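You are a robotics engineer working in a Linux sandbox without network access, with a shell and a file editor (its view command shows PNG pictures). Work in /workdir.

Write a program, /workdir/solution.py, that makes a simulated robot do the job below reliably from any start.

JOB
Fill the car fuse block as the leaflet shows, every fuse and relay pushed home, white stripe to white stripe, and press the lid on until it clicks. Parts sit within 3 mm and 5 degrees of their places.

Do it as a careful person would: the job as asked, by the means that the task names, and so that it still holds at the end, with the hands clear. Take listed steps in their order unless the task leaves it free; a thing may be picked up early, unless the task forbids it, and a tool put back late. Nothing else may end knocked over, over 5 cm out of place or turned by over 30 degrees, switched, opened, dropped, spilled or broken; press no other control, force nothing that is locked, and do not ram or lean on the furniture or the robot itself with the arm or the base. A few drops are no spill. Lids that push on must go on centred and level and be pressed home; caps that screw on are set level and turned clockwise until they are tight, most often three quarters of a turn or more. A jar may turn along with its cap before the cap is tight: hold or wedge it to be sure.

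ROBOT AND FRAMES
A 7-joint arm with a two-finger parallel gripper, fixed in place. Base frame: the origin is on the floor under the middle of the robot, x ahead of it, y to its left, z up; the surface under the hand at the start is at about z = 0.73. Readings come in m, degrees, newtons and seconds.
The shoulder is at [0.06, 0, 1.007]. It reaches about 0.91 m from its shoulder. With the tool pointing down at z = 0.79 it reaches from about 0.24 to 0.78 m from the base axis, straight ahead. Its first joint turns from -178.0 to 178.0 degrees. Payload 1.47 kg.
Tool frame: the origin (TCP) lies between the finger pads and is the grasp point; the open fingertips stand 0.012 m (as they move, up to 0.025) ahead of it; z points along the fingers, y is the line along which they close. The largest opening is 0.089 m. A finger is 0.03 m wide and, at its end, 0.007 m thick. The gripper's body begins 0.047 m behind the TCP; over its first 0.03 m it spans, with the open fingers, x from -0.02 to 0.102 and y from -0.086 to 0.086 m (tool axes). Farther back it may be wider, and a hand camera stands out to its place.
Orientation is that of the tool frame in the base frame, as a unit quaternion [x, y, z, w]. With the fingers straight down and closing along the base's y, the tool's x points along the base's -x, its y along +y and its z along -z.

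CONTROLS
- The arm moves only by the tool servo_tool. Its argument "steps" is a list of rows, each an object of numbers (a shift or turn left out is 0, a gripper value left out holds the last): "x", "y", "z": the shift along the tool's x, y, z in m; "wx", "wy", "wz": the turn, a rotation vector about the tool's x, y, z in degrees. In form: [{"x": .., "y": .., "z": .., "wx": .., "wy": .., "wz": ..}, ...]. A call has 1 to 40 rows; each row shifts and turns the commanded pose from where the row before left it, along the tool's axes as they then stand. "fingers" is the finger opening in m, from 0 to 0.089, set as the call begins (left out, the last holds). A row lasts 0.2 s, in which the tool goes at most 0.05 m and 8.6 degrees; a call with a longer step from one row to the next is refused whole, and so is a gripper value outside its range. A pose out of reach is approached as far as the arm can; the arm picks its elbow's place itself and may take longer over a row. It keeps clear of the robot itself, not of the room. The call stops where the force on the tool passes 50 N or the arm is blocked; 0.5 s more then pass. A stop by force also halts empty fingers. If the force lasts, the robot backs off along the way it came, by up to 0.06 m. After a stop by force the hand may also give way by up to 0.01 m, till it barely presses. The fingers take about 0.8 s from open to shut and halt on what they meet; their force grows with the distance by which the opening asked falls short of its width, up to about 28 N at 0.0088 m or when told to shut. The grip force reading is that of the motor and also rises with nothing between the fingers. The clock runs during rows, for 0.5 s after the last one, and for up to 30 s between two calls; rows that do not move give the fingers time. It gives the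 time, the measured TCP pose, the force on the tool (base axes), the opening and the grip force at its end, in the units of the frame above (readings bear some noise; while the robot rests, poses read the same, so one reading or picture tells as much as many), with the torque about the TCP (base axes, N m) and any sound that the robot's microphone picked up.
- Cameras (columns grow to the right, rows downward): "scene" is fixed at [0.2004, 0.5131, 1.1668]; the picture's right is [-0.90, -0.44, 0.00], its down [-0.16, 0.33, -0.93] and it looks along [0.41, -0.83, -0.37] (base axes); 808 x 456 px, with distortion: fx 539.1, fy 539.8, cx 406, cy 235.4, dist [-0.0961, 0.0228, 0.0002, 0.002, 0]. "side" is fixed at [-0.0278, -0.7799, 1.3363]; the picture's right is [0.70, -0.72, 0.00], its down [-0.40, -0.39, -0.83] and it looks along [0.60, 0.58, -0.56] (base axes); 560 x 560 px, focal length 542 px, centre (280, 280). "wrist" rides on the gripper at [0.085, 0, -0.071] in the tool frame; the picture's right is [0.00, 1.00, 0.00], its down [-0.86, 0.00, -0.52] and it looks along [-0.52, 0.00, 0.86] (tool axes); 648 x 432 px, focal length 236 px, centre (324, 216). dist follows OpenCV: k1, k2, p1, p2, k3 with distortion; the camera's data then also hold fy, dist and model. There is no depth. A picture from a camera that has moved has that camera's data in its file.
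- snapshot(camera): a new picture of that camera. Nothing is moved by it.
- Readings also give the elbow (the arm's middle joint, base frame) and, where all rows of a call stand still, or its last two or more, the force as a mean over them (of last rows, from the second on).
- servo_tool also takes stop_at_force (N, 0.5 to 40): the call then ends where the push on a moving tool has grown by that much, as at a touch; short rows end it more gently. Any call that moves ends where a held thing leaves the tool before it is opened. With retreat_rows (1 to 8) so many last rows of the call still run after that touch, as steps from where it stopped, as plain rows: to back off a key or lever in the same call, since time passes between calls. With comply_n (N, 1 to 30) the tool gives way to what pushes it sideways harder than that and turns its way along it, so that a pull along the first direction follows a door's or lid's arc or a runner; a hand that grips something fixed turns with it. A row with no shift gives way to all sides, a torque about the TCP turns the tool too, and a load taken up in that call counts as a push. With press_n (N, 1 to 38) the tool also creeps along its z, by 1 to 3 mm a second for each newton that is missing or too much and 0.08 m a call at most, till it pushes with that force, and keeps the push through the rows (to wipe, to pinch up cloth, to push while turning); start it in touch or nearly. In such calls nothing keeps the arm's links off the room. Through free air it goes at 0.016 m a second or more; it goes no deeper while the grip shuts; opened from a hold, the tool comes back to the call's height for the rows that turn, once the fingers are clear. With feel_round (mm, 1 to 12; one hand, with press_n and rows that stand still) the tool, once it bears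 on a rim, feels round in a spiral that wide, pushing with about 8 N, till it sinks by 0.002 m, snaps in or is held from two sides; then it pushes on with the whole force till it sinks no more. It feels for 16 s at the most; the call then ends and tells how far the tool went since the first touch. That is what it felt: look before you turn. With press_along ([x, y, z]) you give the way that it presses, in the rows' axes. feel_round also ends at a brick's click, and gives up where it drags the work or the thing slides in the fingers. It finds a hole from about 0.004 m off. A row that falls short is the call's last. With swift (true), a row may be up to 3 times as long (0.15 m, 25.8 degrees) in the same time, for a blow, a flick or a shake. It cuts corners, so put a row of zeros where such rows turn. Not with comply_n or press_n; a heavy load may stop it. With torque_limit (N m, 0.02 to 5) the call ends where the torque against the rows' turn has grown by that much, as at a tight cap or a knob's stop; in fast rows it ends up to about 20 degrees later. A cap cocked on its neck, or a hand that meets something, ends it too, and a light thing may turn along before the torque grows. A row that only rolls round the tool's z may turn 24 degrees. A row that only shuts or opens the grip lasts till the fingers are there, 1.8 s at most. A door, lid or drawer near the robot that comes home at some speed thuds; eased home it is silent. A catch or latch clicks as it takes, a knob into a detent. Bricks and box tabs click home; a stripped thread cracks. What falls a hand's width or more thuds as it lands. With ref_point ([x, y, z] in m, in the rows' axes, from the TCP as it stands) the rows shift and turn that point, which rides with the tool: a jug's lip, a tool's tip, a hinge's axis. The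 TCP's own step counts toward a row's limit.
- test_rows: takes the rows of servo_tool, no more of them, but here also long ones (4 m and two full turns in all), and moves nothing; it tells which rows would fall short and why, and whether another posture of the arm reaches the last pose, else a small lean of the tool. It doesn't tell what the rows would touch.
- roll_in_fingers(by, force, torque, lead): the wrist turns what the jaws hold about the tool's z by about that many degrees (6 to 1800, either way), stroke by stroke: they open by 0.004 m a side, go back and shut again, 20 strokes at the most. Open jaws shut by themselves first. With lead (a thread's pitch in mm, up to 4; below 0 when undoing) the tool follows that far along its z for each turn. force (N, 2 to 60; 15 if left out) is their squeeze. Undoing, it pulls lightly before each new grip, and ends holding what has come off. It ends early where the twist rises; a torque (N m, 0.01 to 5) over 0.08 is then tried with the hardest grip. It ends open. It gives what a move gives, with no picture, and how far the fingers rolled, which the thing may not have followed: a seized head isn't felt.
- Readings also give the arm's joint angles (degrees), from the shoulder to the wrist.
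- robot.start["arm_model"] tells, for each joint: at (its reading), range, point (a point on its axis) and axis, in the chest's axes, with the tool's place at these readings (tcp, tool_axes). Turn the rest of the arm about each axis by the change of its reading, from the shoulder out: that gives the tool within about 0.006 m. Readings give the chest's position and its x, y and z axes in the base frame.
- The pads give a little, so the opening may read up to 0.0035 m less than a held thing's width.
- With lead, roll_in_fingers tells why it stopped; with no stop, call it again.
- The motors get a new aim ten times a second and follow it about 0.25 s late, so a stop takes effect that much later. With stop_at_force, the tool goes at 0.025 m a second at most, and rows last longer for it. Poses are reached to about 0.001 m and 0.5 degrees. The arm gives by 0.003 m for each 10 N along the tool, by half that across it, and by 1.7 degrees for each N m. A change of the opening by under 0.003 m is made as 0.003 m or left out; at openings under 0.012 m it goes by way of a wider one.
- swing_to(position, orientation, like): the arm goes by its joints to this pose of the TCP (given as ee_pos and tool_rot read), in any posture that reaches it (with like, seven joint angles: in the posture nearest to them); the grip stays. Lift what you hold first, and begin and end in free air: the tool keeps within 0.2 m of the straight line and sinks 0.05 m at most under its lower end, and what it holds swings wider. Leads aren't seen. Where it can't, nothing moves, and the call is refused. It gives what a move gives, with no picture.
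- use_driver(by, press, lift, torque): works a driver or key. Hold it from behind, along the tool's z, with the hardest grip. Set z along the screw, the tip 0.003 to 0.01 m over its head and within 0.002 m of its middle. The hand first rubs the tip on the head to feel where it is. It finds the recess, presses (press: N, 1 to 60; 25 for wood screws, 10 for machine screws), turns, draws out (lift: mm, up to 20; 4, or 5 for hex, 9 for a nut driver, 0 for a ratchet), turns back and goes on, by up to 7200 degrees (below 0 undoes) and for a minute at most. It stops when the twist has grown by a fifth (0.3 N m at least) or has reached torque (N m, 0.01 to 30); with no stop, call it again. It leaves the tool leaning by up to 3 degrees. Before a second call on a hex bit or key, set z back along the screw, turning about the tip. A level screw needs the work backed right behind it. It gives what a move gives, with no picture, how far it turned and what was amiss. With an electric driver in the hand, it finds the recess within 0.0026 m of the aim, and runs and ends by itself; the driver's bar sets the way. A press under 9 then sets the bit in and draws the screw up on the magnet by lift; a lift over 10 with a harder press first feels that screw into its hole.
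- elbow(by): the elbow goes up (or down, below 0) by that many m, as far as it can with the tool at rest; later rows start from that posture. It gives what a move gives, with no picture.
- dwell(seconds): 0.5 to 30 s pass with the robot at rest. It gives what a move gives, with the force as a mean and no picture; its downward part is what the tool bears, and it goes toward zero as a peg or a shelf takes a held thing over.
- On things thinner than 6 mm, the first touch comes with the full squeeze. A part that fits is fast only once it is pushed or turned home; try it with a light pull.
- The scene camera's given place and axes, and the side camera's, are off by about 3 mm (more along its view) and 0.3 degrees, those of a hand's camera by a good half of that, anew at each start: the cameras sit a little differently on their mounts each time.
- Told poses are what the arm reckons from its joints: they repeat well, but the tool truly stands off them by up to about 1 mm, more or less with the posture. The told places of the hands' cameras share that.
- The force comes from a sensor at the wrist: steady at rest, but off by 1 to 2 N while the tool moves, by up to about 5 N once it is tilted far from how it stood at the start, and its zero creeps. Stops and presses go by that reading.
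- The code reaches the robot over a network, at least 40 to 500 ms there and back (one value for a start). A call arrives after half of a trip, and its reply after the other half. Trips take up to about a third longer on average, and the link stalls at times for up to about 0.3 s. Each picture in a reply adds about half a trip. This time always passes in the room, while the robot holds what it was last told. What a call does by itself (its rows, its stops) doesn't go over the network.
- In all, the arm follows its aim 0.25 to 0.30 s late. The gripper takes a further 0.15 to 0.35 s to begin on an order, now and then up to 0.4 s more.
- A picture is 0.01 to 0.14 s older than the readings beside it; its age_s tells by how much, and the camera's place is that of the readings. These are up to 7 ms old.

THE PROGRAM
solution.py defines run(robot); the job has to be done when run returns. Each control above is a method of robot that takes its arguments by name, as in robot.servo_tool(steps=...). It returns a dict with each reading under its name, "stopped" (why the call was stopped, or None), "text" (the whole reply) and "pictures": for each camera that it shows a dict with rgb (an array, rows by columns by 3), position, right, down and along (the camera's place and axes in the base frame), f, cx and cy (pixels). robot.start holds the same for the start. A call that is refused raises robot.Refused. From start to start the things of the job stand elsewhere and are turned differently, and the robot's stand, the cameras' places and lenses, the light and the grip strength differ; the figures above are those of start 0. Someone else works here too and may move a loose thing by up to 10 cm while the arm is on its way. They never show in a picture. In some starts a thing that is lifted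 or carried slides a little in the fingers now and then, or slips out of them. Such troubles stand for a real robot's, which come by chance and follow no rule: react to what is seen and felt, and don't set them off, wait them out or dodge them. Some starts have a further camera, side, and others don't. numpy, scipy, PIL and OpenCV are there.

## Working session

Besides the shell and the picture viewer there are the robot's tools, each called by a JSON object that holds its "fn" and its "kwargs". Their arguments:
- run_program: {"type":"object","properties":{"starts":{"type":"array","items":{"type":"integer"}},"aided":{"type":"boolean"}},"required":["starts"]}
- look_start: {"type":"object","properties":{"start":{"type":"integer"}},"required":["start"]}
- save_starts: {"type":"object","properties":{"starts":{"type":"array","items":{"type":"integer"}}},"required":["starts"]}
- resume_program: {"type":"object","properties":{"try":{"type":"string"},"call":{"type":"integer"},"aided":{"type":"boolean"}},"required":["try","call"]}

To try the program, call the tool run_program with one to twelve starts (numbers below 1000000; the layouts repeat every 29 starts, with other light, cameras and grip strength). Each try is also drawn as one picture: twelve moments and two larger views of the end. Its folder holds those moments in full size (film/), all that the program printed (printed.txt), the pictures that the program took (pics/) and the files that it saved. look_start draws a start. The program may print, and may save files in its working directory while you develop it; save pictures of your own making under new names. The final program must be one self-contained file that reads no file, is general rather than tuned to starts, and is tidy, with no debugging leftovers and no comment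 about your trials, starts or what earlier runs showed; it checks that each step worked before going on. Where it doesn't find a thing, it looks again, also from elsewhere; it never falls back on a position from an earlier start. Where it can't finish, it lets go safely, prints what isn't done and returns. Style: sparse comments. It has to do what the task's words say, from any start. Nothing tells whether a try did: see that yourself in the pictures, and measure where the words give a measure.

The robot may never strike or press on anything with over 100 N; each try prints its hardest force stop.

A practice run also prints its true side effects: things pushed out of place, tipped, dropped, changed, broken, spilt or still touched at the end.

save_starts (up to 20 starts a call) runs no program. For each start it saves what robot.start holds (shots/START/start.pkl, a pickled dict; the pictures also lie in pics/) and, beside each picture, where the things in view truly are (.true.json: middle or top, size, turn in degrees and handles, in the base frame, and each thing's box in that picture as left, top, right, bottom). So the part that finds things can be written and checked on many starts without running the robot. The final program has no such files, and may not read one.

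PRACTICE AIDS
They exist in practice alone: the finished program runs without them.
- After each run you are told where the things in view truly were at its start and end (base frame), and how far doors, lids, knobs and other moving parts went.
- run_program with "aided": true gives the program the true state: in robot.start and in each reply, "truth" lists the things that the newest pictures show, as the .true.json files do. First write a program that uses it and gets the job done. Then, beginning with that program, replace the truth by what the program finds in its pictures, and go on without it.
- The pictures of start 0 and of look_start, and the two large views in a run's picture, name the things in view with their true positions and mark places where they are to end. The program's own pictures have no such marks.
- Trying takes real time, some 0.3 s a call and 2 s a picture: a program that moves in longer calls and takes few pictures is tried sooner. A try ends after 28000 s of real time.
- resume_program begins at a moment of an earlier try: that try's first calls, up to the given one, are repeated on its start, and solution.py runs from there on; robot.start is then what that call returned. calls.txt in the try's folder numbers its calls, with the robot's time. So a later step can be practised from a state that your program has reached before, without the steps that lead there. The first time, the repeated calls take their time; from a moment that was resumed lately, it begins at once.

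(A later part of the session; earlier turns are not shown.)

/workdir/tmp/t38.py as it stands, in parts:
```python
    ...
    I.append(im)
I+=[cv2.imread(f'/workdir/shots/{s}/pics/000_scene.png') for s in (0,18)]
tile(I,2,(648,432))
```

View /workdir/leaf054.png

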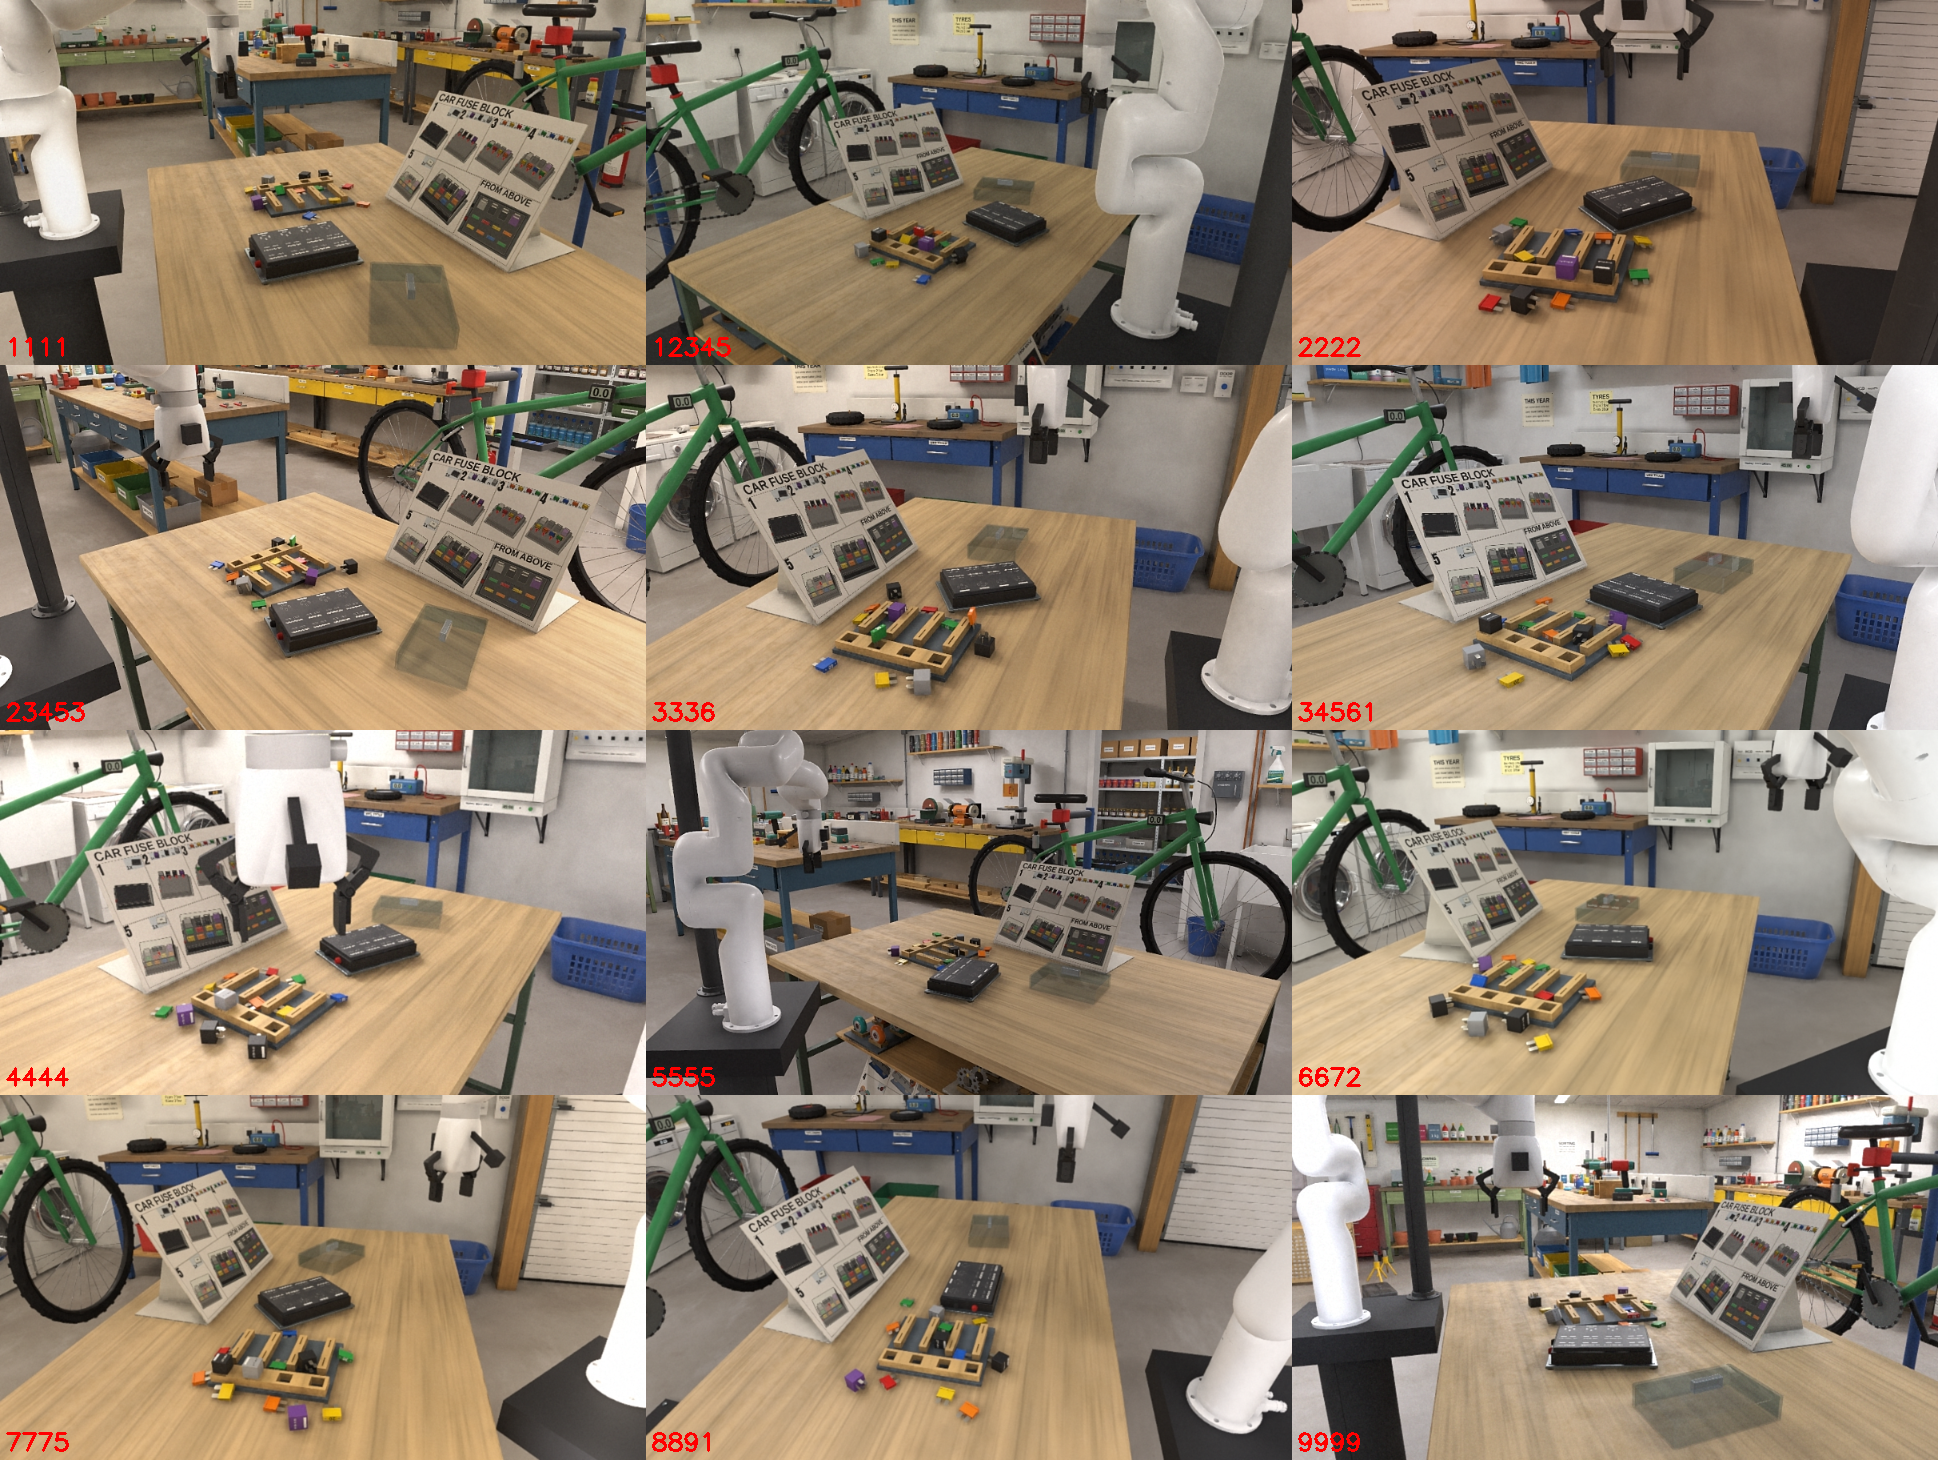

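```bash
cd /workdir && python3 - <<'E'
import glob,cv2,numpy as np
c=[(495,222),(940,172),(1527,165),(523,590),(890,542),(1558,547),(258,912),(1085,947),(1515,900),(232,1252),(885,1250),(1818,1305)]
tiles=[]
for i,d in enumerate(sorted(glob.glob('/workdir/runs/054_*'))):
    im=cv2.imread(d+'/pics/000_scene.png')
    sx,sy=im.shape[1]/646,im.shape[0]/365
    x,y=(c[i][0]-646*(i%3))*sx,(c[i][1]-365*(i//3))*sy
    r=int(42*sx)
    t=cv2.resize(cv2.getRectSubPix(im,(2*r,2*r),(x,y)),(380,380),interpolation=cv2.INTER_CUBIC)
    t=np.clip(t*1.6,0,255).astype(np.uint8)
    cv2.putText(t,d.split('start')[-1],(5,370),0,0.8,(0,0,255),2)
    tiles.append(t)
cv2.imwrite('/workdir/leaf054b.png',np.vstack([np.hstack(tiles[i:i+4]) for i in range(0,12,4)]))
E
```

```text
(no output)
```

View /workdir/leaf054b.png

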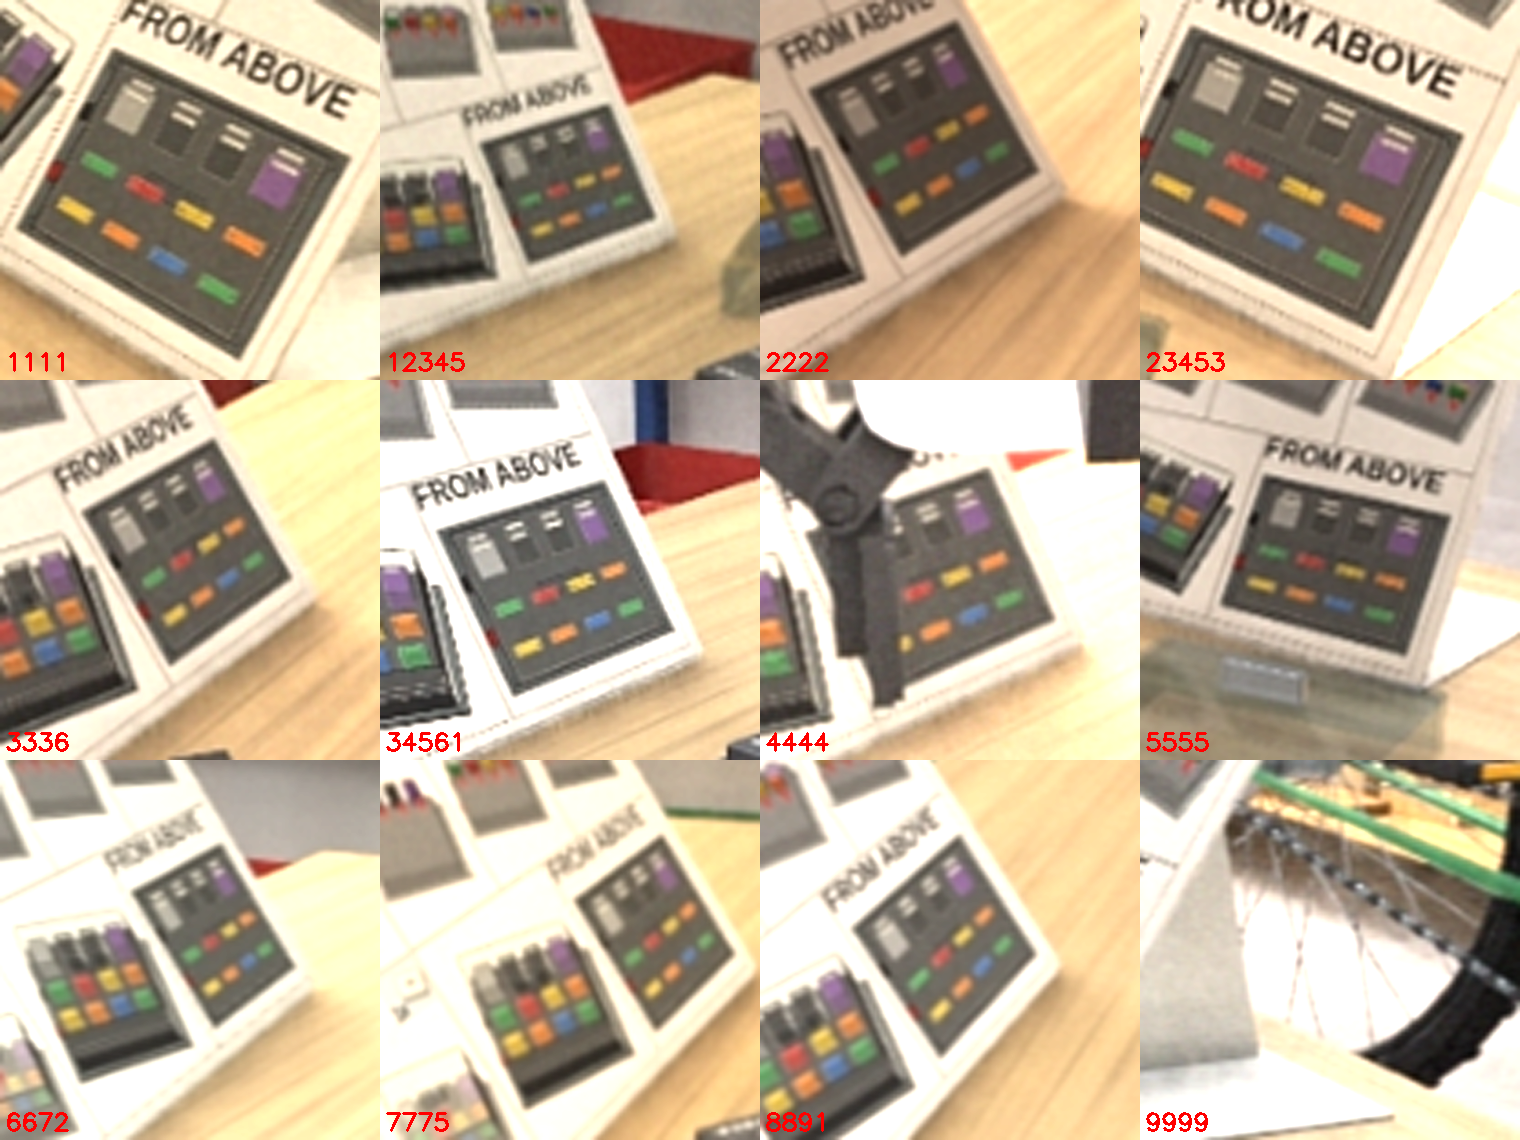

